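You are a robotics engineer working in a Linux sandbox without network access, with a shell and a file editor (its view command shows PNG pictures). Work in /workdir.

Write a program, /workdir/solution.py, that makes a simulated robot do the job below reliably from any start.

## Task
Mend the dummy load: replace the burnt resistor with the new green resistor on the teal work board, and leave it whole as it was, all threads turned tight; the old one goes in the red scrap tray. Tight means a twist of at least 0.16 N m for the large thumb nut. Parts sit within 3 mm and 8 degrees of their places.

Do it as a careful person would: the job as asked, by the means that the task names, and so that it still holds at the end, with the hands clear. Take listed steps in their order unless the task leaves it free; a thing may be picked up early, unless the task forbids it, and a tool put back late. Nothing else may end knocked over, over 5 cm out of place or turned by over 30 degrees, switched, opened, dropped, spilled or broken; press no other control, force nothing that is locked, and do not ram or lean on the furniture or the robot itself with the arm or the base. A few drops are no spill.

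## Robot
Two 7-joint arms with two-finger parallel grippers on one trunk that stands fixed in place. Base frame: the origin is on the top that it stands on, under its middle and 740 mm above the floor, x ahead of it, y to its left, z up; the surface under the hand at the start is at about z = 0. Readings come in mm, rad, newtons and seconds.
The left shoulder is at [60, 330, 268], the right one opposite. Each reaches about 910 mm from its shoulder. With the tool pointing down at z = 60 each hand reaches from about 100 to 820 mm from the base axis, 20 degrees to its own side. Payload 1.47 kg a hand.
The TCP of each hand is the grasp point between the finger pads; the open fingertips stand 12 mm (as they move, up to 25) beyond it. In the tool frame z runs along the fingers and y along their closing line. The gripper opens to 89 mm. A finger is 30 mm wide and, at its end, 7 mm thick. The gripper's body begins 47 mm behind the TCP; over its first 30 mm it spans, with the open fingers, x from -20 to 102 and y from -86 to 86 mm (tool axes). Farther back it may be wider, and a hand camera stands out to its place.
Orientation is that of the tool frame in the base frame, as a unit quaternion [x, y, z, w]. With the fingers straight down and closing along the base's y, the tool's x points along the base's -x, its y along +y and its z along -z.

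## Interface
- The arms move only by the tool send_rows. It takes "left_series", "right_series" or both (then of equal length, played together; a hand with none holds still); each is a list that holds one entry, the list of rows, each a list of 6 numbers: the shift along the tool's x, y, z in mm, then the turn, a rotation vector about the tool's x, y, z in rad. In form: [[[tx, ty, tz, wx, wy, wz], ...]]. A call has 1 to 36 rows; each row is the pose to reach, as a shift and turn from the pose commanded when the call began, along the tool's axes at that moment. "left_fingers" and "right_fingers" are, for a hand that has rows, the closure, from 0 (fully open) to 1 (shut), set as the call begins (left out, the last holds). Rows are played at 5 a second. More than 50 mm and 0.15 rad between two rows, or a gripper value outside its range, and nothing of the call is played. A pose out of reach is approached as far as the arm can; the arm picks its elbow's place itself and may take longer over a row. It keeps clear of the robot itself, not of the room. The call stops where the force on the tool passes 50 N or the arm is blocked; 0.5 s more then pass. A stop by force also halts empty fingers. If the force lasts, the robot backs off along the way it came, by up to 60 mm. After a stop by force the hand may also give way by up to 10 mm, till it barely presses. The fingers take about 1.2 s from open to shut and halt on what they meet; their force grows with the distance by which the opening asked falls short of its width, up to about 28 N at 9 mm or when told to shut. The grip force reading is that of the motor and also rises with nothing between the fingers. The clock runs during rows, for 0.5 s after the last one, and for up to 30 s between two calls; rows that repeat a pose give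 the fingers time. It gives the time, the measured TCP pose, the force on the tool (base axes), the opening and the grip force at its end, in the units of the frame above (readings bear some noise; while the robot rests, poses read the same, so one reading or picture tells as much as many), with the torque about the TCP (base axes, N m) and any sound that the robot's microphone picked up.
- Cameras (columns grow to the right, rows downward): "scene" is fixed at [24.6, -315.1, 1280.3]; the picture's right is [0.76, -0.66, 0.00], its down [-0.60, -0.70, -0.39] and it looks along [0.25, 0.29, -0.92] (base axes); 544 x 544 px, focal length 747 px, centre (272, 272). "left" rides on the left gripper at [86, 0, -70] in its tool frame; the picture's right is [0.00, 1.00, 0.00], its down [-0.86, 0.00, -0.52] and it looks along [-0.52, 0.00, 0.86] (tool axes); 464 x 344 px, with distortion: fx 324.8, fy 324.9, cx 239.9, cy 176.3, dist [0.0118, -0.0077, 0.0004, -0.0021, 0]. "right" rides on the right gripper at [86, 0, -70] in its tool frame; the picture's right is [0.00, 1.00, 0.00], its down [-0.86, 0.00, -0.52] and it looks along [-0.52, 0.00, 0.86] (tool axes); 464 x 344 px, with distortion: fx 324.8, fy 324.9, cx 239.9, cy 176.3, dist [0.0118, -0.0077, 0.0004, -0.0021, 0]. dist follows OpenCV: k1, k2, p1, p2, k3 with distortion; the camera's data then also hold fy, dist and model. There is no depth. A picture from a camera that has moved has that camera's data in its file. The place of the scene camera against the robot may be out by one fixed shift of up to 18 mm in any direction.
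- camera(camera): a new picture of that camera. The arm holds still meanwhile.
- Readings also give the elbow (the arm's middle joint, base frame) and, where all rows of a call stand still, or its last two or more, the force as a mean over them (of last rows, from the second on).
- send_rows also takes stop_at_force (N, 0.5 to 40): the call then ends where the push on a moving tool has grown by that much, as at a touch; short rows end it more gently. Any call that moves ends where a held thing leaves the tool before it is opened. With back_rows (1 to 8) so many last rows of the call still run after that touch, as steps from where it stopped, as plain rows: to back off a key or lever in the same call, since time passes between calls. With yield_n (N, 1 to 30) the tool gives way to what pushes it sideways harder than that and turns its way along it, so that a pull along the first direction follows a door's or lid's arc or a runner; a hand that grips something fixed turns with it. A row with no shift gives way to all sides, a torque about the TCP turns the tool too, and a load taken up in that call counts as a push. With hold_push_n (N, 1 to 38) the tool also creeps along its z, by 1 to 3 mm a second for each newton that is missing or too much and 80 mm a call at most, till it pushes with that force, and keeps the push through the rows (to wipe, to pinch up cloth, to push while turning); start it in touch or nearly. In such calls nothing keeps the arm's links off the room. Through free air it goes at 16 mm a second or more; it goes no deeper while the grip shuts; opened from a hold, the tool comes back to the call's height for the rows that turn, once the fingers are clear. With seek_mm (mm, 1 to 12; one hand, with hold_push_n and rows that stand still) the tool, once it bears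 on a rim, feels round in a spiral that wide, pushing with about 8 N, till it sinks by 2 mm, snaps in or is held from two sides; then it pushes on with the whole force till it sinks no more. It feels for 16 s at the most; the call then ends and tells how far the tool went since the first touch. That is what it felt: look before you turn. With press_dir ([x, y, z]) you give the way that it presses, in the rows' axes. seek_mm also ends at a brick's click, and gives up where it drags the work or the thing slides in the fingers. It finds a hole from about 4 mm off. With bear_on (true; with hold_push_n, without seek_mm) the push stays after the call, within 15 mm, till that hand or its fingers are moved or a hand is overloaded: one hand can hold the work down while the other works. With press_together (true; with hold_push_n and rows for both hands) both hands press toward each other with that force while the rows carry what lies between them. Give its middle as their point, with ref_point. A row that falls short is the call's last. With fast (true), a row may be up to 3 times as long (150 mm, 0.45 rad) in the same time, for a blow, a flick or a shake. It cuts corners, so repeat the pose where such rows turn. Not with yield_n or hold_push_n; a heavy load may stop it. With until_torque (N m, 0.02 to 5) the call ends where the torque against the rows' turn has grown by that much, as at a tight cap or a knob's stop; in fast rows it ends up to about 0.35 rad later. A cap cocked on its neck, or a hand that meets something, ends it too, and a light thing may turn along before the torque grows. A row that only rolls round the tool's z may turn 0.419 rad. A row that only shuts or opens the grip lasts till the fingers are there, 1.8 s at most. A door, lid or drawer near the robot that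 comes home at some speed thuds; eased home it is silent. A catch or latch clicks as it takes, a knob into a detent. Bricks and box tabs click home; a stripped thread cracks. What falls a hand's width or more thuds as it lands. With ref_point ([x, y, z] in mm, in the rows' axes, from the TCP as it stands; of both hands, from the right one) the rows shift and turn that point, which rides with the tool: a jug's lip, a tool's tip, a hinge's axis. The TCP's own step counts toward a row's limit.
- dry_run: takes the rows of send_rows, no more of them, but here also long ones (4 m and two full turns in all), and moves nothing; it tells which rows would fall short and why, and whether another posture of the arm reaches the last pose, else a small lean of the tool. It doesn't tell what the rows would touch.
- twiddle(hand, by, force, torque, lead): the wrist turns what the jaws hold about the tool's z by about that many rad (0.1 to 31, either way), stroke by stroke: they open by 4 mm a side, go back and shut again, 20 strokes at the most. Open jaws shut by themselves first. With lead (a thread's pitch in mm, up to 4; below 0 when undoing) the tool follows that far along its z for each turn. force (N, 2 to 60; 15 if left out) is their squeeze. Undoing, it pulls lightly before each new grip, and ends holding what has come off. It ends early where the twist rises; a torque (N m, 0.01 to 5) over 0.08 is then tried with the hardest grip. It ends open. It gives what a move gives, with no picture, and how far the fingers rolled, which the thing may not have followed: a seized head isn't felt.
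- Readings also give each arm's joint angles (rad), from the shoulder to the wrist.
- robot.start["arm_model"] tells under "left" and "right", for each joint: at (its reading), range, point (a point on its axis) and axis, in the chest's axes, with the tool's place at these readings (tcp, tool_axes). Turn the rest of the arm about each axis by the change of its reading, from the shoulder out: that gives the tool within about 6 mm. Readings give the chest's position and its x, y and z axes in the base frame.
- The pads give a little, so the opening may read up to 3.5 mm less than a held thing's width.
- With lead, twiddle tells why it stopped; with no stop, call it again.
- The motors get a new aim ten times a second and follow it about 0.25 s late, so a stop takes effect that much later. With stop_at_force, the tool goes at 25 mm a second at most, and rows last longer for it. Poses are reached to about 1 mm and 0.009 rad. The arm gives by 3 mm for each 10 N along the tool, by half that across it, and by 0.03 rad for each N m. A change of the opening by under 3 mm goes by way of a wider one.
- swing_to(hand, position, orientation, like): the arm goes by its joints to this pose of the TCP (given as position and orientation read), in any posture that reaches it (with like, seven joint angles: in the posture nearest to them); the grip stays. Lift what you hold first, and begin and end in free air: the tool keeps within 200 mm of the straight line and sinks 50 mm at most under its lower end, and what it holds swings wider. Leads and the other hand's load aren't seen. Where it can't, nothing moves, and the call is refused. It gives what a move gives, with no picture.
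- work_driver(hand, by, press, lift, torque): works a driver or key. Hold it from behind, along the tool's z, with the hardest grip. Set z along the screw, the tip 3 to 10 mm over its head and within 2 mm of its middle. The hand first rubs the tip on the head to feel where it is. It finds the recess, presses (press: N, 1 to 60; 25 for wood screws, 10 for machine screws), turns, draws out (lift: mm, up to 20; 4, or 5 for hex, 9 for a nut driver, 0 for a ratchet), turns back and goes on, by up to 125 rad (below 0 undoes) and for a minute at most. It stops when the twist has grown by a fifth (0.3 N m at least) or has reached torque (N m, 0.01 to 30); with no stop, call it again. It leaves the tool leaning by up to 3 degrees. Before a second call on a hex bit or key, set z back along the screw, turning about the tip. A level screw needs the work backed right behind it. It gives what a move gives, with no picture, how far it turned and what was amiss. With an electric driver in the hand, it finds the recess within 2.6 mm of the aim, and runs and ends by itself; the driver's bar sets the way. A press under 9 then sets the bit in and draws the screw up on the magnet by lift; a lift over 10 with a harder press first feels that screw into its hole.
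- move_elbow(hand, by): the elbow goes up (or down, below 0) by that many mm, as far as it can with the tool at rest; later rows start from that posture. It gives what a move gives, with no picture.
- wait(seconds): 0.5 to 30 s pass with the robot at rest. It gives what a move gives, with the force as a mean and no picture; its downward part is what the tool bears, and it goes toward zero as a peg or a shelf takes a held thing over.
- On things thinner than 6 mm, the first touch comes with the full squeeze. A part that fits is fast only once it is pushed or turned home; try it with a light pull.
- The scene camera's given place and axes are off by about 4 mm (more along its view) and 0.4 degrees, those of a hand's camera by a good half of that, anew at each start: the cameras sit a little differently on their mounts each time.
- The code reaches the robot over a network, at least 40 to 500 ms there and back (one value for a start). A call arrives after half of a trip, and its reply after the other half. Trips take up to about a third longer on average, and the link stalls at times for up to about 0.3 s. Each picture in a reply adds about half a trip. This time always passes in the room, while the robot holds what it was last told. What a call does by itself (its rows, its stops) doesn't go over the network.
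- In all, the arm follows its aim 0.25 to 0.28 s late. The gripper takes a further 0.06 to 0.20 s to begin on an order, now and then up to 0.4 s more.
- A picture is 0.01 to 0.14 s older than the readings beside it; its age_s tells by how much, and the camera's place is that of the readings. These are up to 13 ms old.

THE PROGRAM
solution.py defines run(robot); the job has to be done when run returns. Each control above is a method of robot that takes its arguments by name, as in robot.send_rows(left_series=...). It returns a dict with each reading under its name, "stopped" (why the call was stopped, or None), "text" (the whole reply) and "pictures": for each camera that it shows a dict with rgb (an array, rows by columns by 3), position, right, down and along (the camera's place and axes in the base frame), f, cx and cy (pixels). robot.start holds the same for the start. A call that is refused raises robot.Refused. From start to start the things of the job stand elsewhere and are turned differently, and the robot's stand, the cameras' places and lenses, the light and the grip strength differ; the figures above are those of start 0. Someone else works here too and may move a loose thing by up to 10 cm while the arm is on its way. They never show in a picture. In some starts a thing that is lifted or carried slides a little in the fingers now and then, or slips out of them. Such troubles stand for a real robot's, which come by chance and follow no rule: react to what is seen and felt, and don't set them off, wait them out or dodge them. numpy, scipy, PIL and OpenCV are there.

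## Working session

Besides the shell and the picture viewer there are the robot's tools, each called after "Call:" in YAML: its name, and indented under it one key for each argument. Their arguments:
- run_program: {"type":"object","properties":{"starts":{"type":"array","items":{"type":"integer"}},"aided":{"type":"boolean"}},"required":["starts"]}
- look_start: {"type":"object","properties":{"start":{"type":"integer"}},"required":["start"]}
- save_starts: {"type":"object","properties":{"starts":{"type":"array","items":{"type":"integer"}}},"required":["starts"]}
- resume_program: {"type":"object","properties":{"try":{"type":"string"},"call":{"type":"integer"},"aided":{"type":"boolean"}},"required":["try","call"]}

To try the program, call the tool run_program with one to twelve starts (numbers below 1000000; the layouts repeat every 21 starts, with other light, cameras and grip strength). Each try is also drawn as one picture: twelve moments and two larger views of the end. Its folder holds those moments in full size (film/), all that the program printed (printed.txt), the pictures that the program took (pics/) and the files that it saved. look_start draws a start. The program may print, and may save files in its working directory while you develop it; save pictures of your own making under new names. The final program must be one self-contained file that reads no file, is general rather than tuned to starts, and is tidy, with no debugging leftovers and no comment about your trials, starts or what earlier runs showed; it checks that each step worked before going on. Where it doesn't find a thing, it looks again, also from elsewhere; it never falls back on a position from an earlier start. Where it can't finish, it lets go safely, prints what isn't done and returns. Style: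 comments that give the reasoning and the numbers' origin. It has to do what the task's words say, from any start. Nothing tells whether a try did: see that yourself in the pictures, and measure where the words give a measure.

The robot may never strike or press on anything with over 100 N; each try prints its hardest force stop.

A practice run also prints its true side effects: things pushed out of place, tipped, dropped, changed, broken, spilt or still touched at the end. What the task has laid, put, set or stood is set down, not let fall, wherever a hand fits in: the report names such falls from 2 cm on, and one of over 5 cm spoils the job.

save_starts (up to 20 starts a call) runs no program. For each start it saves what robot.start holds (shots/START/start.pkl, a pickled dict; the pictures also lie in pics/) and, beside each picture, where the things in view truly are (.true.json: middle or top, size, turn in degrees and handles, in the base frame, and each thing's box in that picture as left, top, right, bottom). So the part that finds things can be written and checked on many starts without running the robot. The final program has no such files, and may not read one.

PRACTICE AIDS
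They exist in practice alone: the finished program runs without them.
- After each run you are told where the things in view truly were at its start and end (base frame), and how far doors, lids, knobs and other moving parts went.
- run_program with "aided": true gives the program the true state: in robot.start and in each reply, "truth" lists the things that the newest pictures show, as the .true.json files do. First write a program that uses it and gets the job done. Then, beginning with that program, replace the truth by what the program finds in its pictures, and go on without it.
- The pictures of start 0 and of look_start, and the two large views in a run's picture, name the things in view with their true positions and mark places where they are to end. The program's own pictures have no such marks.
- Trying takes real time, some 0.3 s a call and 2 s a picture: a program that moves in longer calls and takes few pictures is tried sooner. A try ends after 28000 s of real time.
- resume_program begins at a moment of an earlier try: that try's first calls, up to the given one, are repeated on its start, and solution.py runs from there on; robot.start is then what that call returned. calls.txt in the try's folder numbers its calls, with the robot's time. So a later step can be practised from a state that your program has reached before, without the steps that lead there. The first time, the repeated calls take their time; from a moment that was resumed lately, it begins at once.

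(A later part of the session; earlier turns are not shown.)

```bash
cd /workdir; cat src/c_arm.py src/d_bench.py
```

```text
# ---------------------------------------------------------------------------------------------
# The arm. Yaw is the heading of the tool's x, the camera's side; at pitch 0 it points down.
# ---------------------------------------------------------------------------------------------

SHOULDER = np.array([60.0, 330.0, 268.0])
FULL_OPENING = 89.0
TRAVEL = 215.0      # the empty hand moves about at this height, well over the studs
WRIST_SWING = 2.35  # the last joint turns 3.05 each way; the rest is left for the elbow's play

# The hand camera in the tool frame, as the robot's description gives it.
CAMERA_PLACE = np.array([86.0, 0.0, -70.0])
CAMERA_TILT = np.arctan2(0.5171, 0.8559)
CAMERA_AXES = turn([0, -CAMERA_TILT, 0]) @ np.array([[0, -1, 0], [1, 0, 0], [0, 0, 1]])


def tool_axes(yaw, pitch=0.0):
    return turn(yaw * UP) @ np.diag([1.0, -1.0, -1.0]) @ turn([0, pitch, 0])


def outward(place):
    """The yaw at which the wrist is in the middle of its range over that place."""
    return heading(place - SHOULDER)


def within_wrist(yaw, place):
    """Of the yaws that give this heading, the one that the wrist can reach there."""
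    return outward(place) + wrap(yaw - outward(place))


def nearest_yaw(line, place):
    """Of the two yaws along a line of that heading, the one that is easier on the wrist."""
    return outward(place) + wrap(2 * (line - outward(place))) / 2


def park_right_arm(robot):
    """Stand the right arm up at its own side, out of the way of the left one and the cameras."""
    angles = [0.8, 0.1, -0.75, 0.9, 0.0, 1.7, -2.5]
    model = robot.start["arm_model"]["right"]
    axes, shift = np.eye(3), np.array(robot.start["chest position"], float)
    for axis, point, now, then in zip(model["axis"], model["point"], model["at"], angles):
        joint = turn(unit(np.array(axis)) * (then - now))
        axes, shift = axes @ joint, shift + axes @ (point - joint @ point)
    orientation = Rotation.from_matrix(axes @ np.array(model["tool_axes"]).T).as_quat()
    robot.swing_to(hand="right", position=(axes @ model["tcp"] + shift).tolist(),
                   orientation=orientation.tolist(), like=angles)


class Arm:
    """The left arm and its camera.

    Rows count from the pose last commanded, and each move lands about 0.6 mm off it at random.
    So that pose is tracked here; taking it from the readings would add these errors up.
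    """

    def __init__(self, robot):
        self.robot, self.reading = robot, robot.start
        self.held_width = None       # the opening on the part in hand, if there is one
        self.mount = np.zeros(6)     # the camera's shift (mm) and turn (rad) from its given place
        self.board_tint = None
        self.resync()

    def measured(self):
        return (np.array(self.reading["left_position"]),
                Rotation.from_quat(self.reading["left_orientation"]).as_matrix())

    def resync(self):
        """After most stops the robot's aim is wherever the tool got to."""
        self.position, axes = self.measured()
        rough = outward(self.position) + self.reading["left_joint angles"][6]
        self.yaw = rough + wrap(heading(axes[:, 1]) + np.pi / 2 - rough)
        self.pitch = np.arctan2(axes[2, 0], -axes[2, 2])
        self.adrift = True  # any sideways lean of that aim goes untracked

    def swing(self, position, yaw, pitch, like):
        orientation = Rotation.from_matrix(tool_axes(yaw, pitch)).as_quat()
        self.reading = self.robot.swing_to(hand="left", position=position.tolist(),
                                           orientation=orientation.tolist(), like=[float(a) for a in like])
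        self.position, self.yaw, self.pitch, self.adrift = position, yaw, pitch, False

    def get_ready(self):
        """Go to a posture, elbow up and wrist centred, from which rows reach the whole board."""
        place = SHOULDER + [300, -200, 80]
        self.swing(place, outward(place), 0.0, [-outward(place), -0.3, 0, 2.2, 0, 1.3, 0])

    def play(self, rows, position, yaw, pitch, **options):
        """Send rows that end at that pose. Returns whether a touch or a twist stopped them."""
        self.reading = self.robot.send_rows(left_series=[np.asarray(rows, float).tolist()], **options)
        stopped, reached = self.reading["stopped"], self.measured()[0]
        if stopped and "row's line" in stopped:
            way = position - self.position
            share = np.clip((reached - self.position) @ way / max(way @ way, 1e-6), 0, 1)
            self.position = self.position + share * way
        elif stopped or np.linalg.norm(reached - position) > 8:
            self.resync()
        else:
            self.position, self.yaw, self.pitch = position, yaw, pitch
        expected = stopped and ("row's line" in stopped or "until_torque" in options)
        if stopped and not expected:
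            self.reading = self.robot.wait(seconds=1.0)  # let emptied fingers close before judging
        if self.held_width and self.reading["left_width"] < self.held_width - 5:
            self.held_width = None
            raise Setback("it slipped out of the fingers")
        if stopped and not expected:
            raise Setback(stopped)
        return bool(stopped)

    def move(self, position=None, yaw=None, pitch=None, step=None, guard=None):
        """Go straight to a pose, `step` mm a row. Returns whether `guard` newtons stopped it."""
        start = np.r_[self.position, self.yaw, self.pitch]
        goal = np.r_[self.position if position is None else position,
                     self.yaw if yaw is None else yaw, self.pitch if pitch is None else pitch]
        way = goal - start
        length, angle = np.linalg.norm(way[:3]), np.linalg.norm(way[3:])
        step = step or (30 if self.held_width else 45)
        count = int(max(1, np.ceil(length / step), np.ceil(angle / 0.14)))
        if count > 33 or angle > 3:  # too many rows for one call, or a turn that is ambiguous
            middle = start + way / 2
            return (self.move(middle[:3], *middle[3:], step, guard)
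                    or self.move(goal[:3], *goal[3:], step, guard))
        easing = [1 - 0.25 / count] if length / count > 15 else []
        back = tool_axes(self.yaw, self.pitch).T
        rows = []
        for share in [*np.arange(1, count) / count, *easing, 1, 1]:
            rotation = Rotation.from_matrix(back @ tool_axes(*(start + share * way)[3:]))
            rows.append(np.r_[back @ way[:3] * share, rotation.as_rotvec()])
        return self.play(rows, goal[:3], *goal[3:], **({"stop_at_force": guard} if guard else {}))

    def roll(self, angle, rise=0.0, **options):
        """Turn the upright tool anticlockwise as seen from above, and rise meanwhile."""
        count = int(abs(angle) / 0.4) + 1
        rows = np.outer(np.arange(1, count + 1) / count, [0, 0, -rise, 0, 0, -angle])
        return self.play(rows, self.position + rise * UP, self.yaw + angle, 0.0, **options)

    def travel(self, position, yaw, pitch=0.0):
        """Rise first, and then go across."""
        if self.position[2] < min(position[2], TRAVEL) - 1:
            self.move(at_height(self.position, min(position[2], TRAVEL)))
        if self.adrift:  # a swing to the same pose makes the aim known again
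            with contextlib.suppress(self.robot.Refused):
                self.swing(self.position, self.yaw, self.pitch, self.reading["left_joint angles"])
        self.move(position, yaw, pitch)

    def open(self, width):
        self.held_width = None
        self.play([np.zeros(6)], self.position, self.yaw, self.pitch, left_fingers=1 - width / FULL_OPENING)

    def shut_on(self, width):
        """Grip something that wide; the pads may give by 3.5 mm."""
        self.play([np.zeros(6)], self.position, self.yaw, self.pitch, left_fingers=1.0)
        if not width - 4.5 < self.reading["left_width"] < width + 2:
            self.open(width + 16)
            raise Setback("the fingers did not shut on it")
        self.held_width = self.reading["left_width"]

    def twiddle(self, **options):
        self.reading = self.robot.twiddle(hand="left", **options)
        self.resync()
        return self.reading["stopped"] or ""

    def camera_pose(self, position, axes):
        """From the tool's pose: the place that comes with a picture is 2 mm out in the base frame."""
        return position + axes @ (CAMERA_PLACE + self.mount[:3]), axes @ turn(self.mount[3:]) @ CAMERA_AXES

    def look(self):
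        picture = self.robot.camera(camera="left")["pictures"]["left"]
        view = View(picture, *self.camera_pose(*self.measured()), self.board_tint)
        view.tool = self.measured()
        return view

    def look_down(self, eye, yaw=0.0):
        """A picture from that place, with the camera pointing straight down."""
        self.travel(eye - tool_axes(yaw, CAMERA_TILT) @ CAMERA_PLACE, yaw, CAMERA_TILT)
        return self.look()

    def calibrate(self, marks, spots):
        """Find the camera's true mount from (view, number, pixel) sightings of fixed spots.

        The spots' heights are known; their rough places are refined with it and returned.
        """
        def misses(x):
            self.mount = x[:6]
            spots[:, :2] = x[6:].reshape(-1, 2)
            for view, _, _ in marks:
                view.eye, view.axes = self.camera_pose(*view.tool)
            seen = [view.project(spots[number]) - pixel for view, number, pixel in marks]
            # Outlines are good to 0.3 px; the mount is given to about 2.5 mm and 0.005 rad.
            return np.r_[np.ravel(seen) / 0.3, x[:3] / 2.5, x[3:6] / 0.005]

        start = np.r_[np.zeros(6), spots[:, :2].ravel()]
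        misses(least_squares(misses, start, x_scale="jac", loss="soft_l1", f_scale=3).x)
        return spots


# ---------------------------------------------------------------------------------------------
# The bench: where the parts are, and where there is room
# ---------------------------------------------------------------------------------------------

NUT_HOME = COVER_TOP + NUT.stand          # height of a nut's middle when it is screwed down,
NUT_LOOSE = NUT_HOME + THREAD_LENGTH      # and when it only rests on the start of the thread
FINGER_REACH = 25.0                       # of the tips beyond the TCP, at the most
LOOKOUT = 450.0                           # from this height the camera sees the board's whole depth


class Part:
    """A thing of the job. `sure` is the share of its outline that a close look must confirm.

    It is gripped across `width`, with the TCP `grip` mm above its pose's centre.
    """

    def __init__(self, name, kind, sure, width=0.0, grip=0.0):
        self.name, self.kind, self.sure, self.width, self.grip = name, kind, sure, width, grip
        self.opening = width + 22
        self.pose = None  # as last seen

    def lying(self):
        return isinstance(self.kind, Round) and abs(self.pose.axis[2]) < 0.7

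    def block(self):
        """(pose, plan size, top) of a box round it."""
        kind, (centre, axis) = self.kind, self.pose
        if isinstance(kind, Oblong):
            return self.pose, kind.size, centre[2]
        if self.lying():
            return self.pose, (kind.length, 2 * kind.radius), centre[2] + kind.radius
        return Pose(centre, level(0)), (2 * kind.radius,) * 2, centre[2] + kind.length / 2


def covers(pose, size, place):
    offset = (place - pose.centre) @ turn(heading(pose.axis) * UP)
    return bool(np.all(np.abs(offset[:2]) < np.array(size) / 2))


def hand_boxes(opening):
    """((back, front, half width), underside over the TCP) of tips, fingers, body and wrist."""
    return [((-15, 15, opening / 2 + 10), -FINGER_REACH), ((-17, 17, opening / 2 + 32), -8),
            ((-20, 102, 86), 47), ((-50, 102, 86), 77)]


class Bench:
    """Finds the parts with the hand camera and keeps track of them."""

    def __init__(self, arm):
        self.arm = arm
        self.load = Part("dummy load", SHUT_LOAD, sure=0.45)
        self.tray = Part("scrap tray", TRAY, sure=0.35)
        self.cover = Part("cover", COVER, sure=0.7, width=46, grip=1)
        self.nuts = [Part(f"{which} nut", NUT, sure=0.5, width=25, grip=18) for which in ("first", "second")]
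        self.new = Part("new resistor", RESISTOR, sure=0.45, width=19, grip=35)
        self.burnt = Part("burnt resistor", BURNT, sure=0.3, width=19, grip=35)
        self.socket = None  # the burnt resistor's, as an offset along the load
        self.chart = None

    # Places on the load

    def on_load(self, offset, z):
        return at_height(self.load.pose.centre + offset * self.load.pose.axis, z)

    def seat(self, socket):
        return Pose(self.on_load(socket, BASE_TOP + RESISTOR.stand), UP)

    def in_socket(self, part):
        return (part in (self.new, self.burnt) and self.socket is not None and part.pose is not None
                and np.linalg.norm(part.pose.centre - self.seat(self.socket).centre) < 6)

    def stud_at(self, place):
        """The stud that a nut at this place must be on, if any."""
        on_top = place[2] > COVER_TOP
        return next((stud for stud in STUDS if on_top and gap(self.on_load(stud, 0), place) < 10), None)

    def occupant(self, view, socket):
        """RESISTOR, BURNT or None: a good one shows its green side, the burnt one a brown cap."""
        seat = self.seat(socket)
        if view.match(RESISTOR, seat) > 0.45:
            return RESISTOR
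        cap = arc(seat.centre + RESISTOR.stand * UP, UP, level(0), 5.0, 12)[0]
        return BURNT if view.has("brown", cap).mean() > 0.5 else None

    # The first look round

    def survey(self, scene):
        """Chart the board, find the load, the tray and the new resistor, and calibrate."""
        middle = self.board_in(scene)
        for _ in range(3):
            views = [self.arm.look_down(eye) for eye in self.lookouts(middle)[:3]]
            board = np.vstack([view.tint[teal(view.tint)] for view in views])
            if not len(board):
                middle = self.board_in(self.arm.robot.camera(camera="scene")["pictures"]["scene"])
                continue
            self.arm.board_tint = np.median(board, 0)
            for view in views:
                view.board_tint = self.arm.board_tint
            self.chart = Chart(views, middle)
            if gap(self.chart.middle, middle) < 60:
                break
            middle = self.chart.middle
        if self.chart is None:
            raise Trouble("the teal board is not in sight")
        self.pick_out(self.load, views)
        self.calibrate(views)
        for part in (self.tray, self.new):
            self.pick_out(part, views)
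            self.chart.explain(*part.block()[:2])

    def board_in(self, scene):
        """The board's middle by the scene camera, which is good to some cm; else below the hand."""
        view = View(scene, np.array(scene["position"], float),
                    np.array([scene["right"], scene["down"], scene["along"]], float).T)
        mask = cv2.morphologyEx(teal(view.tint).astype(np.uint8), cv2.MORPH_OPEN, np.ones((5, 5), np.uint8))
        if np.count_nonzero(mask) < 1000:
            return at_height(self.arm.position, BOARD_TOP)
        points = view.on_level(np.argwhere(mask)[:, ::-1], BOARD_TOP)
        return np.percentile(points, [2, 98], axis=0).mean(0)  # the arms hide some of it

    @staticmethod
    def lookouts(middle):
        """Camera places; the first three see past the fingers to every spot on the board."""
        shifts = [(-20, 150), (-20, 0), (-20, -150), (120, -230), (120, 0), (120, 230), (-90, 80), (-90, -200)]
        return [at_height(middle[:2] + shift, LOOKOUT) for shift in shifts]

    def pick_out(self, part, views):
        found = [entry for view in views for entry in self.candidates(part, view)]
        if found:
            self.note(part, max(found, key=lambda entry: entry[0])[1])
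        else:
            self.find(part)

    def calibrate(self, views):
        """See both nuts from far, near and four sides: that fixes camera and load to 0.4 mm."""
        for _ in range(2):
            views = views + [self.arm.look_down(self.on_load(0, STUD_TIP + 200))]
            for yaw in np.linspace(1, -1, 4) * WRIST_SWING:
                self.arm.move(self.on_load(0, 175), outward(self.load.pose.centre) + yaw, 0.0)
                views.append(self.arm.look())
            marks = []
            for view in views:
                for guess in sightings(view, NUT, [COVER_TOP]):
                    stud = self.stud_at(guess.centre)
                    if stud is not None and guess.axis[2] > 0.7:
                        pose, support = fit(view, NUT.outline, guess, (3, 3, 0))
                        if support > 0.6:
                            marks.append((view, STUDS.index(stud), view.project(pose.centre)))
            if len(marks) >= 9:
                break
            views = []
            self.find(self.load)
        else:
            raise Trouble("the two thumb nuts are not to be seen on the load")
        spots = self.arm.calibrate(marks, np.array([self.on_load(stud, NUT_HOME) for stud in STUDS]))
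        self.load.pose = Pose(at_height(spots.mean(0), COVER_TOP), unit(spots[1] - spots[0]))
        self.cover.pose = self.load.pose
        for nut, spot in zip(self.nuts, spots):
            nut.pose = Pose(spot, UP)

    # Finding a part

    def floor_under(self, part, place):
        """Height of what would bear the part there; None among the clutter beside the board."""
        if part is self.tray:
            return BOARD_TOP
        if part is not self.load:
            if part is not self.cover and self.load.kind is SHUT_LOAD and covers(self.load.pose, COVER.size, place):
                return COVER_TOP
            if covers(self.load.pose, BASE_SIZE, place):
                return BASE_TOP
            if self.tray.pose and covers(self.tray.pose, TRAY.size, place):
                return TRAY_FLOOR
        cell = self.chart.cell(place)
        return BOARD_TOP if self.chart.board[cell] else None if self.chart.clutter[cell] else 0.0

    def twins(self, part):
        """Middles of the things that look just like the part."""
        if part in self.nuts:
            return [nut.pose.centre for nut in self.nuts if nut is not part and nut.pose]
        if part is self.new and self.socket is not None:
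            return [self.seat(socket).centre for socket in SOCKETS if socket != self.socket]
        return []

    def candidates(self, part, view, guesses=()):
        """(score, pose, support) for each place where the view may show the part, best first."""
        def may_rest(place, floor):
            sight = unit(place - view.eye)
            return floor == self.floor_under(part, place) and all(
                np.linalg.norm(np.cross(twin - view.eye, sight)) > 12 for twin in self.twins(part))

        floors = (0.0, BOARD_TOP, TRAY_FLOOR, BASE_TOP, COVER_TOP)
        found = []
        for guess in [*guesses, *sightings(view, part.kind, floors, may_rest)[:4]]:
            pose, support = fit(view, part.kind.outline, guess, (4, 4, 0), (0, 0, 3))
            match = view.match(part.kind, pose)
            if match > 0.45:
                found.append((match * support, pose, support))
        return sorted(found, key=lambda entry: -entry[0])

    def note(self, part, pose):
        """Keep the pose. An oblong thing looks the same both ways round, so keep its sense."""
        if isinstance(part.kind, Oblong):
            sense = part.pose.axis if part.pose else level(outward(pose.centre))
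            pose = Pose(pose.centre, pose.axis * (1 if pose.axis @ sense >= 0 else -1))
            if part is self.load and part.kind is SHUT_LOAD and part.pose and gap(part.pose.centre, pose.centre) < 2:
                return  # within the cover's play on its studs: the load itself has not moved
        part.pose = pose

    def recognise(self, part, view):
        """Update the part's pose from a close look, if that shows it beyond doubt."""
        guesses = [part.pose]
        stud = self.stud_at(part.pose.centre) if part in self.nuts else None
        if stud is not None:
            guesses = [Pose(self.on_load(stud, z), UP) for z in (NUT_HOME, NUT_LOOSE)]
        found = self.candidates(part, view, guesses)
        if not found or found[0][2] < part.sure:
            return False
        pose = found[0][1]
        stud = self.stud_at(pose.centre) if part in self.nuts else None
        if stud is not None:  # its height is where the line of sight to it passes the stud
            sight, axis = pose.centre - view.eye, self.on_load(stud, 0)
            share = (axis - view.eye)[:2] @ sight[:2] / (sight[:2] @ sight[:2])
            pose = Pose(at_height(axis, np.clip(view.eye[2] + share * sight[2], NUT_HOME, NUT_LOOSE)), UP)
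        self.note(part, pose)
        return True

    def stays(self, part):
        """Whether a new look shows the part where it was thought to be."""
        before = part.pose
        return (self.recognise(part, self.arm.look()) and np.linalg.norm(part.pose.centre - before.centre) < 4
                and abs(part.pose.axis @ before.axis) > np.cos(0.06))

    def confirm(self, part):
        """Look at the part from right above it. Returns the view if it is there."""
        for _ in range(3):
            before = part.pose.centre
            # The load is seen from its side, where its resistors do not hide each other.
            yaw = (nearest_yaw(heading(part.pose.axis) + np.pi / 2, before) if part is self.load
                   else self.grasp_yaw(part))
            self.arm.travel(at_height(before, max(TRAVEL, self.arm.position[2] * bool(self.arm.held_width))), yaw)
            view = self.arm.look()
            if not self.recognise(part, view):
                return None
            if gap(before, part.pose.centre) < 15:
                return view
        return None

    def find(self, part):
        """Look where the part was, then at the load, then all over. Returns the view of it."""
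        if part.pose and not self.in_socket(part) and (view := self.confirm(part)):
            return view
        last = part.pose
        if isinstance(part.kind, Round):  # it may be in the load, or have been moved with it
            view = self.find(self.load)
            if self.socket is not None and self.occupant(view, self.socket) is part.kind:
                part.pose = self.seat(self.socket)
                return view
        nearby = [at_height(last.centre, 330)] if last else []
        for eye in nearby + self.lookouts(self.chart.middle):
            for _, pose, _ in self.candidates(part, self.arm.look_down(eye))[:3]:
                self.note(part, pose)
                if view := self.confirm(part):
                    return view
                part.pose = last
        raise Trouble(f"the {part.name} is nowhere to be seen")

    # Room for the hand

    def room(self, part, places, yaws, footprint=None, reserved=()):
        """Room round the hand, holding the part at each yaw and place, and round its footprint."""
        others = [other for other in (self.tray, self.cover, self.new, self.burnt, *self.nuts)
                  if other is not part and other.pose]
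        # The load's plug stands out 16 mm at one end.
        blocks = [(self.load.pose, (BASE_SIZE[0] + 32, BASE_SIZE[1]), BASE_TOP), (self.load.pose, COVER.size, STUD_TIP)]
        heights = self.chart.heights([*blocks, *reserved, *(other.block() for other in others)])
        tcp = places[0, 2] + part.grip
        rooms = [self.chart.room(heights > tcp + underside - 4, box, places, yaws)
                 for box, underside in hand_boxes(part.opening)]
        if footprint:
            rooms.append(self.chart.room((heights > 0) | ~self.chart.board, footprint, places, yaws))
        return np.min(rooms, 0)

    def grasp_yaw(self, part):
        centre, axis = part.pose
        if part is self.cover:
            return within_wrist(heading(axis), centre)
        if part is self.tray or self.in_socket(part):  # in the load the fingers only fit across the row
            return nearest_yaw(heading(axis if part is self.tray else self.load.pose.axis), centre)
        if self.stud_at(centre) is not None:
            return outward(centre)
        turns = np.linspace(-1, 1, 25) * WRIST_SWING
        if part.lying():
            turns = wrap(heading(axis) - outward(centre) + np.array([0, np.pi]))
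        room = self.room(part, centre[None], outward(centre) + turns)[:, 0]
        return outward(centre) + turns[np.argmax(np.minimum(room, 25) - 3 * np.abs(turns))]

    def free_spot(self, part):
        """(middle, yaw) to lay the part at: roomy, in easy reach, and not far from the load."""
        places = self.chart.places[::3] + part.kind.stand * UP
        places = places[(gap(places, SHOULDER) > 280) & (gap(places, SHOULDER) < 600)]
        yaws = heading(self.load.pose.axis) + np.pi / 2 * np.arange(4)
        length, width = part.kind.size if part is self.cover else (2 * part.kind.radius,) * 2
        reserved = []
        if part in self.nuts and self.socket is None:  # the cover comes off next, and needs the most room
            centre, yaw = self.free_spot(self.cover)
            reserved = [(Pose(centre, level(yaw)), COVER.size, centre[2])]
        room = self.room(part, places, yaws, (-length / 2, length / 2, width / 2), reserved)
        turns = np.abs(wrap(yaws[:, None] - heading((places - SHOULDER).T)))
        score = np.minimum(room, 32) - 0.04 * gap(places, self.load.pose.centre) - turns - 99 * (turns > WRIST_SWING)
        which, where = np.unravel_index(np.argmax(score), score.shape)
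        if room[which, where] < 3:
            raise Trouble(f"there is no room on the board for the {part.name}")
        return places[where], within_wrist(yaws[which], places[where])
```

```bash
cd /workdir; cat src/e_job.py src/z_dev.py
```

```text
# ---------------------------------------------------------------------------------------------
# The job
# ---------------------------------------------------------------------------------------------

TRIES = 5
CARRY = 150.0                # underside of a carried part: it clears the studs even if it slides
STROKE = 2 * WRIST_SWING     # of the wrist, on a nut
STROKE_RISE = PITCH * STROKE / (2 * np.pi)
STROKE_OPENING = 36.0
TIGHT = 0.35                 # twice the 0.16 N m asked for, as the wrist's reading is noisy
# Sockets, holes and nuts have about 1 mm of play. After a miss the aim is moved round by this.
NUDGES = [(0, 0), (0, 0), (1.2, 0), (-1.2, 0), (0, 1.2), (0, -1.2), (1.5, 1.5), (-1.5, 1.5), (-1.5, -1.5), (1.5, -1.5)]


class Job:
    def __init__(self, robot):
        self.robot = robot
        self.arm = Arm(robot)
        self.bench = Bench(self.arm)
        self.held = None  # the part last gripped,
        self.grip = None  # and its pose in the tool frame

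    def steps(self):
        bench = self.bench
        return [
            ("find the parts", self.look_round),
            ("take off the first nut", lambda: self.bring(bench.nuts[0], self.lay_down)),
            ("take off the second nut", lambda: self.bring(bench.nuts[1], self.lay_down)),
            ("take off the cover", self.take_off_cover),
            ("put the burnt resistor in the scrap tray", self.scrap_burnt),
            ("plug in the new resistor", lambda: self.bring(bench.new, self.plug_in)),
            ("put the cover back", lambda: self.bring(bench.cover, self.put_cover_on)),
            ("screw on and tighten the first nut", lambda: self.bring(bench.nuts[0], self.screw_on)),
            ("screw on and tighten the second nut", lambda: self.bring(bench.nuts[1], self.screw_on)),
            ("check the finished work", self.check_result),
        ]

    # Taking and putting

    def bring(self, part, put):
        """Pick the part up and put(part) it; after any setback find it again and start over."""
        for _ in range(TRIES):
            try:
                if self.arm.held_width:  # it would not go in: take it and the load afresh
                    self.lay_down(part)
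                    self.bench.find(self.bench.load)
                self.pick_up(part)
                put(part)
                return
            except Setback as setback:
                print(f"The {part.name}: {setback}. Trying again.")
        raise Trouble(f"the {part.name} did not get there in {TRIES} tries")

    def reach_for(self, part):
        """Bring the open fingers round the part, watching on the way down that it stays put."""
        arm, bench = self.arm, self.bench
        for _ in range(TRIES):
            arm.travel(at_height(arm.position, max(arm.position[2], TRAVEL)), arm.yaw, arm.pitch)
            arm.open(part.opening)
            bench.find(part)
            yaw = bench.grasp_yaw(part)
            arm.travel(at_height(part.pose.centre, TRAVEL), yaw)
            # First stop: the fingertips 12 mm over its top.
            over = part.block()[2] + 12 + FINGER_REACH - part.pose.centre[2]
            for height in (over, part.grip):
                if arm.move(part.pose.centre + height * UP, guard=6):
                    break
                # One in a socket is placed by the load, and is hard to see among its neighbours.
                if not bench.in_socket(part) and not bench.stays(part):
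                    break
            else:
                return
        raise Setback("the fingers could not get round it")

    def pick_up(self, part):
        self.reach_for(part)
        self.held = part
        if part in self.bench.nuts and self.bench.stud_at(part.pose.centre) is not None:
            self.unscrew(part)
        else:
            self.arm.shut_on(part.width)
        position, axes = self.arm.measured()
        self.grip = Pose(axes.T @ (part.pose.centre - position), axes.T @ part.pose.axis)
        start = self.arm.position
        if self.arm.move(start + 25 * UP, guard=15):
            self.arm.move(start, guard=4)
            self.arm.open(part.opening)
            raise Setback("it is caught on something")
        self.carry(part, start, self.arm.yaw)

    def carry(self, part, place, yaw):
        self.arm.travel(at_height(place, CARRY + part.kind.stand + self.grip.centre[2]), yaw)

    def measure_grip(self, part):
        """See how the part sits in the fingers now; it may have slid down in them."""
        view = self.arm.look()
        position, axes = view.tool
        centre, axis = position + axes @ self.grip.centre, axes @ self.grip.axis
        guess = max((Pose(centre - slide * UP, axis) for slide in np.arange(-9, 27, 1.5)),
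                    key=lambda pose: view.match(part.kind, pose))
        pose, support = fit(view, part.kind.outline, guess, (1, 1, 3), (0, 0, 1), axes, (6, 4, 3, 2, 2))
        if support < part.sure:
            raise Setback("it sits askew in the fingers")
        self.grip = Pose(axes.T @ (pose.centre - position), axes.T @ pose.axis)

    def tcp_for(self, centre):
        """Where the TCP must be for the held part's middle to be there."""
        return centre - tool_axes(self.arm.yaw, self.arm.pitch) @ self.grip.centre

    def touch_down(self, part, centre):
        """Lower the part until it bears, and let go."""
        tcp = self.tcp_for(centre)
        if not (self.arm.move(tcp + 10 * UP, guard=4) or self.arm.move(tcp - 15 * UP, step=3, guard=3)):
            raise Setback("there was nothing under it")
        self.release(part, centre)

    def release(self, part, centre):
        self.arm.open(part.opening)
        part.pose = Pose(centre, level(self.arm.yaw) if part is self.bench.cover else UP)

    def lay_down(self, part):
        centre, yaw = self.bench.free_spot(part)
        self.carry(part, centre, yaw)
        self.touch_down(part, centre)
        self.bench.find(part)
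        if self.bench.floor_under(part, part.pose.centre) != BOARD_TOP:
            raise Setback("it did not stay on the board")

    def insert(self, part, centre, yaw, depth):
        """Lower the part into its seat, whose rim it meets `depth` mm before it is home."""
        self.carry(part, centre, yaw)
        self.measure_grip(part)
        for nudge in NUDGES:
            aim = centre + [*nudge, 0]
            if not self.arm.move(self.tcp_for(aim) + (depth + 6) * UP, guard=6):
                self.measure_grip(part)
            tcp = self.tcp_for(aim)
            if not (self.arm.move(tcp + (depth + 4) * UP, guard=6) or self.arm.move(tcp - 6 * UP, step=2.5, guard=3.5)):
                break
            short = self.arm.measured()[0][2] - tcp[2]
            if abs(short) < 4:
                return
            if short < 0:
                break
            self.arm.move(self.arm.position + 5 * UP)
        raise Setback("it would not go home")

    # The steps

    def look_round(self):
        park_right_arm(self.robot)
        self.arm.get_ready()
        self.bench.survey(self.robot.start["pictures"]["scene"])

    def unscrew(self, nut):
        """Undo the nut between the open fingers, stroke by stroke, and end up holding it."""
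        arm = self.arm
        arm.roll(outward(nut.pose.centre) - WRIST_SWING - arm.yaw)
        for _ in range(14):
            arm.shut_on(nut.width)
            arm.roll(STROKE, STROKE_RISE)
            nut.pose = Pose(nut.pose.centre + STROKE_RISE * UP, UP)
            if nut.pose.centre[2] > NUT_LOOSE - 0.5:  # it is off when a light pull lifts it
                start = arm.position
                if not arm.move(start + 4 * UP, step=0.5, guard=3):
                    nut.pose = Pose(nut.pose.centre + 4 * UP, UP)
                    return
                arm.move(start)
            arm.open(STROKE_OPENING)
            arm.roll(-STROKE)
        raise Setback("it does not come off its stud")

    def take_off_cover(self):
        bench = self.bench
        bench.find(bench.load)
        bench.cover.pose = bench.load.pose
        self.bring(bench.cover, self.open_load)

    def open_load(self, cover):
        load = self.bench.load
        load.kind, load.pose = OPEN_LOAD, Pose(at_height(load.pose.centre, BASE_TOP), load.pose.axis)
        self.lay_down(cover)

    def scrap_burnt(self):
        bench = self.bench
        for _ in range(3):
            view = bench.find(bench.load)
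            occupants = [bench.occupant(view, socket) for socket in SOCKETS]
            if occupants.count(RESISTOR) == len(SOCKETS) - 1 and BURNT in occupants:
                break
        else:
            raise Trouble("no single resistor in the load looks burnt")
        bench.socket = SOCKETS[occupants.index(BURNT)]
        bench.burnt.pose = bench.seat(bench.socket)
        self.bring(bench.burnt, self.put_in_tray)
        if bench.occupant(bench.find(bench.load), bench.socket) is not None:
            raise Trouble("the burnt resistor's socket is not empty")

    def put_in_tray(self, part):
        bench, tray = self.bench, self.bench.tray
        for _ in range(TRIES):
            bench.find(tray)
            centre = at_height(tray.pose.centre, TRAY_FLOOR + part.kind.stand)
            self.carry(part, centre, bench.grasp_yaw(tray))
            # A last look with the resistor's foot still well over the rim.
            if not self.arm.move(self.tcp_for(centre) + 45 * UP, guard=4) and bench.stays(tray):
                break
        else:
            raise Setback("the tray does not stay put")
        self.touch_down(part, centre)
        self.confirm_in_tray(part)

    def confirm_in_tray(self, part):
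        self.bench.find(self.bench.tray)
        self.bench.find(part)
        if self.bench.floor_under(part, part.pose.centre) != TRAY_FLOOR:
            raise Setback("it is not in the tray")

    def plug_in(self, part):
        bench = self.bench
        centre = bench.seat(bench.socket).centre
        self.insert(part, centre, nearest_yaw(heading(bench.load.pose.axis), centre), SOCKET_RIM - BASE_TOP)
        self.release(part, centre)
        bench.find(part)
        if not bench.in_socket(part):
            raise Setback("it is not in its socket")

    def put_cover_on(self, cover):
        bench, load = self.bench, self.bench.load
        centre = at_height(load.pose.centre, COVER_TOP)
        # Its top is 2 mm thick and goes over the studs.
        self.insert(cover, centre, within_wrist(heading(load.pose.axis), centre), STUD_TIP - COVER_TOP + 2)
        self.release(cover, centre)
        bench.find(cover)
        if np.linalg.norm(cover.pose.centre - centre) > 2.5:
            raise Setback("it does not sit on the load")
        load.kind, load.pose = SHUT_LOAD, Pose(centre, load.pose.axis)

    def screw_on(self, nut):
        arm, bench = self.arm, self.bench
        centre = bench.on_load(STUDS[bench.nuts.index(nut)], NUT_LOOSE)
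        middle = outward(centre)
        yaw = np.clip(arm.yaw, middle - WRIST_SWING, middle + WRIST_SWING)
        self.insert(nut, centre, yaw, STUD_TIP - (NUT_LOOSE - NUT.stand))
        # The stud holds it now. Grip it anew about the stud's axis and run it down.
        self.release(nut, centre)
        arm.move(centre + nut.grip * UP)
        for _ in range(12):
            arm.roll(middle + WRIST_SWING - arm.yaw)
            arm.shut_on(nut.width)
            sink = min(STROKE_RISE, arm.position[2] - NUT_HOME - nut.grip)
            snug = arm.roll(-STROKE, -sink, until_torque=0.1)
            arm.open(STROKE_OPENING)
            if snug:
                break
        else:
            raise Setback("its thread does not catch")
        arm.move(at_height(centre, NUT_HOME + nut.grip), middle)
        if not any("torque asked for" in arm.twiddle(by=6, torque=TIGHT, lead=PITCH) for _ in range(3)):
            raise Setback("it does not get tight")
        nut.pose = Pose(at_height(centre, NUT_HOME), UP)
        self.confirm_home(nut)

    def confirm_home(self, nut):
        self.bench.find(nut)
        if self.bench.stud_at(nut.pose.centre) is None or nut.pose.centre[2] > NUT_HOME + 2.5:
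            raise Setback("it is not down on the cover")

    def check_result(self):
        bench = self.bench
        try:
            self.confirm_in_tray(bench.burnt)
        except Setback:
            self.bring(bench.burnt, self.put_in_tray)
        bench.find(bench.load)
        for nut in bench.nuts:
            self.confirm_home(nut)

    def stand_clear(self):
        """Set down anything still held, and take the hand away."""
        for _ in range(2):
            if self.arm.held_width:
                with contextlib.suppress(Setback, Trouble, self.robot.Refused):
                    self.lay_down(self.held)
        with contextlib.suppress(Setback, self.robot.Refused):
            if self.arm.held_width:  # no better place: let go wherever it first bears
                self.arm.move(at_height(self.arm.position, FINGER_REACH), guard=3)
                self.arm.open(self.held.opening)
            self.arm.move(at_height(self.arm.position, max(self.arm.position[2], TRAVEL + 60)))


def run(robot):
    job = Job(robot)
    steps = job.steps()
    for number, (_, step) in enumerate(steps):
        try:
            step()
        except (Setback, Trouble, robot.Refused) as reason:
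            print(f"Stopped: {reason}. Not done: " + "; ".join(name for name, _ in steps[number:]) + ".")
            break
    else:
        print("The dummy load is mended, and the burnt resistor is in the scrap tray.")
    job.stand_clear()


# ======== practice only: logging wrapper ========
import pickle, time, traceback
np.set_printoptions(precision=1, suppress=True, linewidth=250)
_run = run
LOG = None
SPY = None
def log(*a):
    print(*a, file=LOG, flush=True)
class Spy:
    def __init__(s, robot):
        s.r = robot; s.Refused = robot.Refused; s.start = robot.start; s.last = robot.start; s.pics = []; s.truth = robot.start.get('truth'); s.n = 0; s.hook = None
    def __getattr__(s, name):
        def call(**k):
            if s.hook: k = s.hook(name, k) or k
            s.n += 1
            try: r = getattr(s.r, name)(**k)
            except s.Refused as e:
                log('REFUSED', name, e); raise
            if r.get('truth'): s.truth = r['truth']
            if name == 'camera':
                p = dict(r['pictures'][k['camera']]); p['rgb'] = cv2.imencode('.png', p['rgb'])[1]
                tag = '>'.join(f.name for f in traceback.extract_stack()[:-1] if f.name not in ('run', '<lambda>', 'look', 'bring', 'w', '<listcomp>', '<module>') and 'solution' in f.filename)
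                s.pics.append(dict(tag=tag, pic=p, truth=r.get('truth'), read={a: v for a, v in s.last.items() if a.startswith('left') or a == 'time_s'}))
                log('PIC', len(s.pics) - 1, tag)
            elif 'left_position' in r:
                s.last = r
                o = {a: (round(b, 2) if isinstance(b, float) else b) for a, b in k.items() if 'series' not in a and a not in ('position', 'orientation', 'like')}
                R = Rotation.from_quat(r['left_orientation']).as_matrix()
                extra = [l for l in r['text'].split('\n') if not l.startswith(('right', 'chest', 'left_', 'time_s', 'left joints', 'stops so'))]
                log('#%d t%.1f' % (s.n, r['time_s']), name, o, 'p', np.array(r['left_position']), 'yaw %.0f' % np.degrees(heading(R[:, 0])), 'q7 %.1f' % r['left_joint angles'][6], 'F', np.array(r['left_wrist_force']), 'Tz', r['left_wrist_torque'][2], 'w', r['left_width'], extra or '')
            return r
        return call
NAMES = {'nut': 'large thumb nut', 'cover': 'vented cover', 'new': 'green resistor', 'burnt': 'burnt resistor', 'tray': 'red scrap tray', 'load': 'dummy load base'}
def true_near(part, c):
    name = [v for k, v in NAMES.items() if k in part.name][0]
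    T = [t for t in (SPY.truth or []) if t['name'] == name and 'centre' in t]
    if not T: return 'no truth'
    t = min(T, key=lambda t: gap(t['centre'], c)); dz = {'large thumb nut': 2.4, 'vented cover': 35, 'red scrap tray': 13}.get(name, 0)
    return 'err %s tilt %s' % (c - np.array(t['centre']) - dz * UP, t.get('tilt'))
def after(cls, name, note):
    f = getattr(cls, name)
    def w(self, *a, **k):
        try: r = f(self, *a, **k)
        except (Setback, Trouble) as e:
            log('  !!', name, repr(e)); raise
        note(self, r, *a); return r
    setattr(cls, name, w)
after(Bench, 'candidates', lambda b, r, part, *a: log('  cand', part.name, [('%.2f/%.2f' % (sc / max(su, 1e-6), su), p.centre.round(1).tolist(), p.axis.round(2).tolist()) for sc, p, su in r[:3]], true_near(part, r[0][1].centre) if r else ''))
after(Bench, 'free_spot', lambda b, r, part: log('  spot', part.name, r[0], '%.0f' % np.degrees(r[1])))
after(Bench, 'calibrate', lambda b, r, v: log('  mount', b.arm.mount[:3], b.arm.mount[3:] * 1000, [true_near(n, n.pose.centre) for n in b.nuts]))
after(Job, 'measure_grip', lambda j, r, part: log('  grip', j.grip.centre, true_near(part, j.arm.measured()[0] + j.arm.measured()[1] @ j.grip.centre)))
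for _n in ('pick_up', 'lay_down', 'insert', 'reach_for', 'put_in_tray', 'screw_on'):
    after(Job, _n, lambda j, r, part, *a, _n=_n: log('== t%.0f' % SPY.last['time_s'], _n, part.name))
_init = Job.__init__
def _i(self, robot):
    _init(self, robot); SPY.job = self
Job.__init__ = _i
def run(robot):
    global LOG, SPY
    LOG = open('log.txt', 'w'); SPY = Spy(robot); t0 = time.time()
    if 'inject' in globals(): inject(SPY)
    try: _run(SPY)
    except Exception as e:
        traceback.print_exc(file=LOG); print('CRASH', repr(e))
    finally:
        b = SPY.job.bench
        pickle.dump(SPY.pics, open('pics.pkl', 'wb')); pickle.dump((SPY.job.arm.mount, SPY.job.arm.board_tint, b.chart and vars(b.chart)), open('state.pkl', 'wb'))
        print('wall %.0f sim %.0f pics %d' % (time.time() - t0, SPY.last['time_s'], len(SPY.pics))); LOG.close()
```

```bash
cd /workdir; ls runs | tail; ls runs/010_start10; cat runs/010_start10/printed.txt; grep -nE "==|!!|grip |spot|mount" runs/010_start10/log.txt | cut -c1-200
```

```text
008_start3
008_start4
008_start5
008_start6
008_start7
008_start8
008_start9
010_start0
010_start10
010_start8
calls.txt
film
film.png
log.txt
pics
pics.pkl
printed.txt
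solution.py
state.pkl
The new resistor: it sits askew in the fingers. Trying again.
The new resistor: it sits askew in the fingers. Trying again.
The new resistor: it would not go home. Trying again.
The new resistor: it sits askew in the fingers. Trying again.
The new resistor: it sits askew in the fingers. Trying again.
Stopped: the new resistor did not get there in 5 tries. Not done: plug in the new resistor; put the cover back; screw on and tighten the first nut; screw on and tighten the second nut; check the finished work.
wall 734 sim 648 pics 75
22:  mount [ 0.6  1.1 -2.1] [ 0.2  1.5 -1.4] ['err [0.1 0.1 0. ] tilt 0', 'err [-0.   0.3  0. ] tilt 0']
42:== t44 reach_for first nut
86:== t132 pick_up first nut
87:  spot cover [347.2 215.   79. ] -0
88:  spot first nut [ 363.2 -129.    18.4] -90
98:== t152 lay_down first nut
111:== t162 reach_for second nut
149:== t240 pick_up second nut
150:  spot cover [347.2 215.   79. ] -0
151:  spot second nut [219.2   3.   18.4] -180
161:== t261 lay_down second nut
191:== t294 reach_for cover
196:== t301 pick_up cover
197:  spot cover [347.2 215.   79. ] -0
206:== t316 lay_down cover
218:== t332 reach_for burnt resistor
223:== t338 pick_up burnt resistor
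241:== t358 put_in_tray burnt resistor
257:== t374 reach_for new resistor
262:== t381 pick_up new resistor
265:  grip [ 0.2  0.  34.3] err [ 0.2  0.7 -0.1] tilt 0
268:  !! measure_grip Setback('it sits askew in the fingers')
269:  !! insert Setback('it sits askew in the fingers')
270:  spot new resistor [227.2 -49.   41. ] -0
280:== t406 lay_down new resistor
296:== t421 reach_for new resistor
301:== t427 pick_up new resistor
304:  grip [ 1.1  0.  34.6] err [0.4 0.1 1.1] tilt 0
307:  grip [ 0.6  0.1 35. ] err [ 0.   0.9 -0.1] tilt 0
313:  !! measure_grip Setback('it sits askew in the fingers')
314:  !! insert Setback('it sits askew in the fingers')
315:  spot new resistor [227.2 -49.   41. ] -0
325:== t458 lay_down new resistor
341:== t473 reach_for new resistor
346:== t479 pick_up new resistor
349:  grip [ 0.3 -0.2 34.5] err [-0.3  0.3  0.4] tilt 1
352:  grip [-0.9  0.2 35.3] err [-0.7  1.6 -1.5] tilt 1
358:  grip [-1.3  0.3 35.6] err [-0.8  1.8 -1.3] tilt 1
364:  grip [-1.6  0.2 36. ] err [-0.6  2.4 -2.3] tilt 0
370:  grip [-1.6  0.3 36. ] err [-0.6  2.5 -1.7] tilt 0
376:  grip [-1.4  0.3 35.9] err [-0.8  1.9 -1.3] tilt 0
382:  grip [-1.3  0.2 35.8] err [-0.3  1.7 -1.6] tilt 0
388:  grip [-1.3  0.3 35.8] err [ 0.2  2.  -1.5] tilt 0
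394:  grip [-1.1  0.3 35.6] err [-0.2  2.  -1.1] tilt 0
400:  grip [-1.   0.2 35.5] err [-0.3  1.2 -0.7] tilt 0
406:  grip [-1.   0.2 35.5] err [-0.2  1.8 -0.7] tilt 0
410:  !! insert Setback('it would not go home')
411:  spot new resistor [227.2 -49.   41. ] -0
421:== t553 lay_down new resistor
437:== t567 reach_for new resistor
442:== t574 pick_up new resistor
445:  grip [ 0.6  0.  34.5] err [-0.3  0.3  0. ] tilt 0
448:  !! measure_grip Setback('it sits askew in the fingers')
449:  !! insert Setback('it sits askew in the fingers')
450:  spot new resistor [227.2 -49.   41. ] -0
460:== t600 lay_down new resistor
476:== t614 reach_for new resistor
481:== t621 pick_up new resistor
484:  grip [ 0.1 -0.2 34.7] err [ 0.  -0.3 -0. ] tilt 1
487:  !! measure_grip Setback('it sits askew in the fingers')
488:  !! insert Setback('it sits askew in the fingers')
489:  spot new resistor [227.2 -49.   41. ] 0
499:== t646 lay_down new resistor
```

```bash
cd /workdir; cat tmp/h.py tmp/h3.py tmp/dump.py; for s in 0 8; do grep -nE "==|!!|grip |spot|mount" runs/010_start$s/log.txt | cut -c1-150; done
```

```text
import pickle,cv2,numpy as np,glob
np.set_printoptions(precision=2,suppress=True,linewidth=220)
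def load(run):
    P=pickle.load(open(f'/workdir/runs/{run}/pics.pkl','rb'))
    for p in P: p['pic']['rgb']=cv2.imdecode(p['pic']['rgb'],1)
    return P
def things(p,name): return [t for t in (p['truth'] or []) if t['name']==name and 'centre' in t]
def draw(view,shapes,z=4,pad=20,box=None):
    im=cv2.resize(view.rgb[:,:,::-1],None,fx=z,fy=z,interpolation=cv2.INTER_CUBIC); U=[]
    for P,T in shapes:
        uv=(view.project(P)+.5)*z-.5; U.append(uv)
        for u in uv: cv2.circle(im,(int(round(u[0])),int(round(u[1]))),1,(255,0,255),-1)
    if box:
        c=np.vstack(U); c=(c.min(0)+c.max(0))/2; return cv2.getRectSubPix(im,box,(float(c[0]),float(c[1])))
    return im
def grid(ims,cols,out='/workdir/tmp/m.png'):
    ims=list(ims)
    while len(ims)%cols: ims.append(ims[0]*0)
    cv2.imwrite(out,np.vstack([np.hstack(ims[i:i+cols]) for i in range(0,len(ims),cols)]))
from scipy.spatial.transform import Rotation as _R
def toolpose(p): return np.array(p['read']['left_position']),_R.from_quat(p['read']['left_orientation']).as_matrix()
import sys; sys.path.insert(0,'/workdir/tmp')
from h import *
exec(''.join(open('/workdir/src/'+f).read() for f in 'a_head.py b_vision.py c_arm.py d_bench.py e_job.py'.split()))
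def mkview(p,mount,bt):
    t,R=toolpose(p); v=View(p['pic'],t+R@(CAMERA_PLACE+mount[:3]),R@turn(mount[3:])@CAMERA_AXES,bt); v.tool=t,R; v.rgb=p["pic"]["rgb"]; return v
import pickle,sys,cv2,numpy as np
# dump.py out cols scale  run:tag[:k] ...
out,cols,sc=sys.argv[1],int(sys.argv[2]),float(sys.argv[3]); ims=[]
for a in sys.argv[4:]:
    run,tag,*k=a.split(':'); P=pickle.load(open(f'runs/{run}/pics.pkl','rb'))
    S=[(i,p) for i,p in enumerate(P) if (p['tag']==tag if not tag.isdigit() else i==int(tag))]
    if k: S=[S[int(j)] for j in k[0].split(',') if int(j)<len(S)]
    for i,p in S:
        im=cv2.imdecode(p['pic']['rgb'],1)[:,:,::-1].copy(); im=cv2.resize(im,(int(464*sc),int(344*sc)),interpolation=cv2.INTER_CUBIC)
        cv2.putText(im,f"{run[4:]} {i} {p['tag']}",(3,12),0,0.4,(0,255,255),1); ims.append(im)
while len(ims)%cols: ims.append(ims[0]*0)
cv2.imwrite(out,np.vstack([np.hstack(ims[i:i+cols]) for i in range(0,len(ims),cols)]))
22:  mount [-2.6 -0.5 -1.4] [ 0.8 -0.9 -0.8] ['err [-0.1  0.   0. ] tilt 0', 'err [-0.1 -0.   0. ] tilt 0']
42:== t42 reach_for first nut
84:== t124 pick_up first nut
85:  spot cover [398.5 264.1  79. ] -0
86:  spot first nut [270.5  84.1  18.4] -180
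96:== t146 lay_down first nut
109:== t158 reach_for second nut
151:== t240 pick_up second nut
152:  spot cover [398.5 264.1  79. ] -0
153:  spot second nut [ 358.5 -107.9   18.4] -0
162:== t256 lay_down second nut
178:== t270 reach_for cover
183:== t277 pick_up cover
184:  spot cover [398.5 264.1  79. ] -0
193:== t292 lay_down cover
205:== t307 reach_for burnt resistor
210:== t313 pick_up burnt resistor
228:== t330 put_in_tray burnt resistor
244:== t345 reach_for new resistor
249:== t351 pick_up new resistor
252:  grip [ 1.6  0.1 33.4] err [0.6 0.  0.7] tilt 1
255:  grip [ 1.2  0.1 34. ] err [-0.2 -0.3  0.7] tilt 1
258:== t362 insert new resistor
276:== t380 reach_for cover
281:== t387 pick_up cover
284:  grip [-1.7 -0.   1.4] err [-0.5 -0.2  0.1] tilt 0
287:  grip [-1.8 -0.   1.3] err [0.4 0.5 0.2] tilt 0
290:== t399 insert cover
308:== t418 reach_for first nut
313:== t424 pick_up first nut
316:  grip [ 0.2 -0.1 18.8] err [-0.   0.3  0.2] tilt 0
319:  grip [ 0.2  0.  18.8] err [-0.1  0.4 -0.1] tilt 0
322:== t431 insert first nut
359:#286 t508.8 send_rows {'until_torque': 0.1} p [363.8 129.5 131.1] yaw 86 q7 2.0 F [-0.3 -0.3 -0.2] Tz -0.24 w 23.9 ['stopped in row 3 (left hand):
368:== t530 screw_on first nut
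381:== t545 reach_for second nut
386:== t551 pick_up second nut
389:  grip [-0.2 -0.1 17.3] err [ 0.2 -0.3  0.5] tilt 0
392:  grip [ 0.2 -0.1 16.9] err [0.6 0.  0.5] tilt 0
395:== t558 insert second nut
432:#349 t630.8 send_rows {'until_torque': 0.1} p [363.8  43.3 131.4] yaw 74 q7 2.0 F [ 0.1 -2.1 -0.8] Tz -0.05 w 25.0 ['stopped in row 3 (left hand):
441:== t651 screw_on second nut
22:  mount [-3.9 -1.7 -0.9] [ 6.3  3.1 -1.6] ['err [0.1 0.3 0. ] tilt 0', 'err [-0.1  0.   0. ] tilt 0']
42:== t46 reach_for first nut
86:== t138 pick_up first nut
87:  spot cover [400.  216.1  79. ] -0
88:  spot first nut [ 408.  -131.9   18.4] -90
98:== t159 lay_down first nut
111:== t170 reach_for second nut
155:== t265 pick_up second nut
156:  spot cover [400.  216.1  79. ] -0
157:  spot second nut [268.   32.1  18.4] -180
167:== t287 lay_down second nut
184:== t308 reach_for cover
189:== t316 pick_up cover
190:  spot cover [400.  216.1  79. ] -0
199:== t332 lay_down cover
211:== t349 reach_for burnt resistor
216:== t355 pick_up burnt resistor
242:== t386 put_in_tray burnt resistor
258:== t402 reach_for new resistor
263:== t409 pick_up new resistor
266:  grip [ 1.  -0.3 34. ] err [0.8 0.4 0.7] tilt 0
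269:  grip [ 0.8 -0.2 34.3] err [ 0.1 -0.   0.9] tilt 0
272:== t422 insert new resistor
290:== t442 reach_for cover
295:== t450 pick_up cover
298:  grip [ 1.5 -0.   0.4] err [-0.5  0.9  0.3] tilt 0
301:  grip [1.4 0.  0.3] err [-0.3 -0.   0.1] tilt 0
304:== t463 insert cover
322:== t483 reach_for first nut
327:== t490 pick_up first nut
330:  grip [ 0.   0.1 17.3] err [-0.7  0.1  1.1] tilt 1
333:  grip [ 0.1  0.1 17.2] err [-0.6  0.3  0.5] tilt 1
336:== t499 insert first nut
373:#298 t578.1 send_rows {'until_torque': 0.1} p [364.   79.2 130.4] yaw 75 q7 1.9 F [-1.6  0.8 -0.2] Tz -0.11 w 23.7 ['stopped in row 3 (left hand):
382:== t601 screw_on first nut
395:== t620 reach_for second nut
400:== t627 pick_up second nut
403:  grip [-0.6  0.  17.6] err [0.  0.3 0.5] tilt 1
406:  grip [-0.2  0.  17.3] err [-0.4  0.5  0.9] tilt 1
409:== t634 insert second nut
446:#361 t716.2 send_rows {'until_torque': 0.1} p [363.8  -6.9 130.4] yaw 71 q7 2.1 F [ 0.  -0.1  0.6] Tz 0.0 w 24.0 ['stopped in row 3 (left hand): t
455:== t740 screw_on second nut
```

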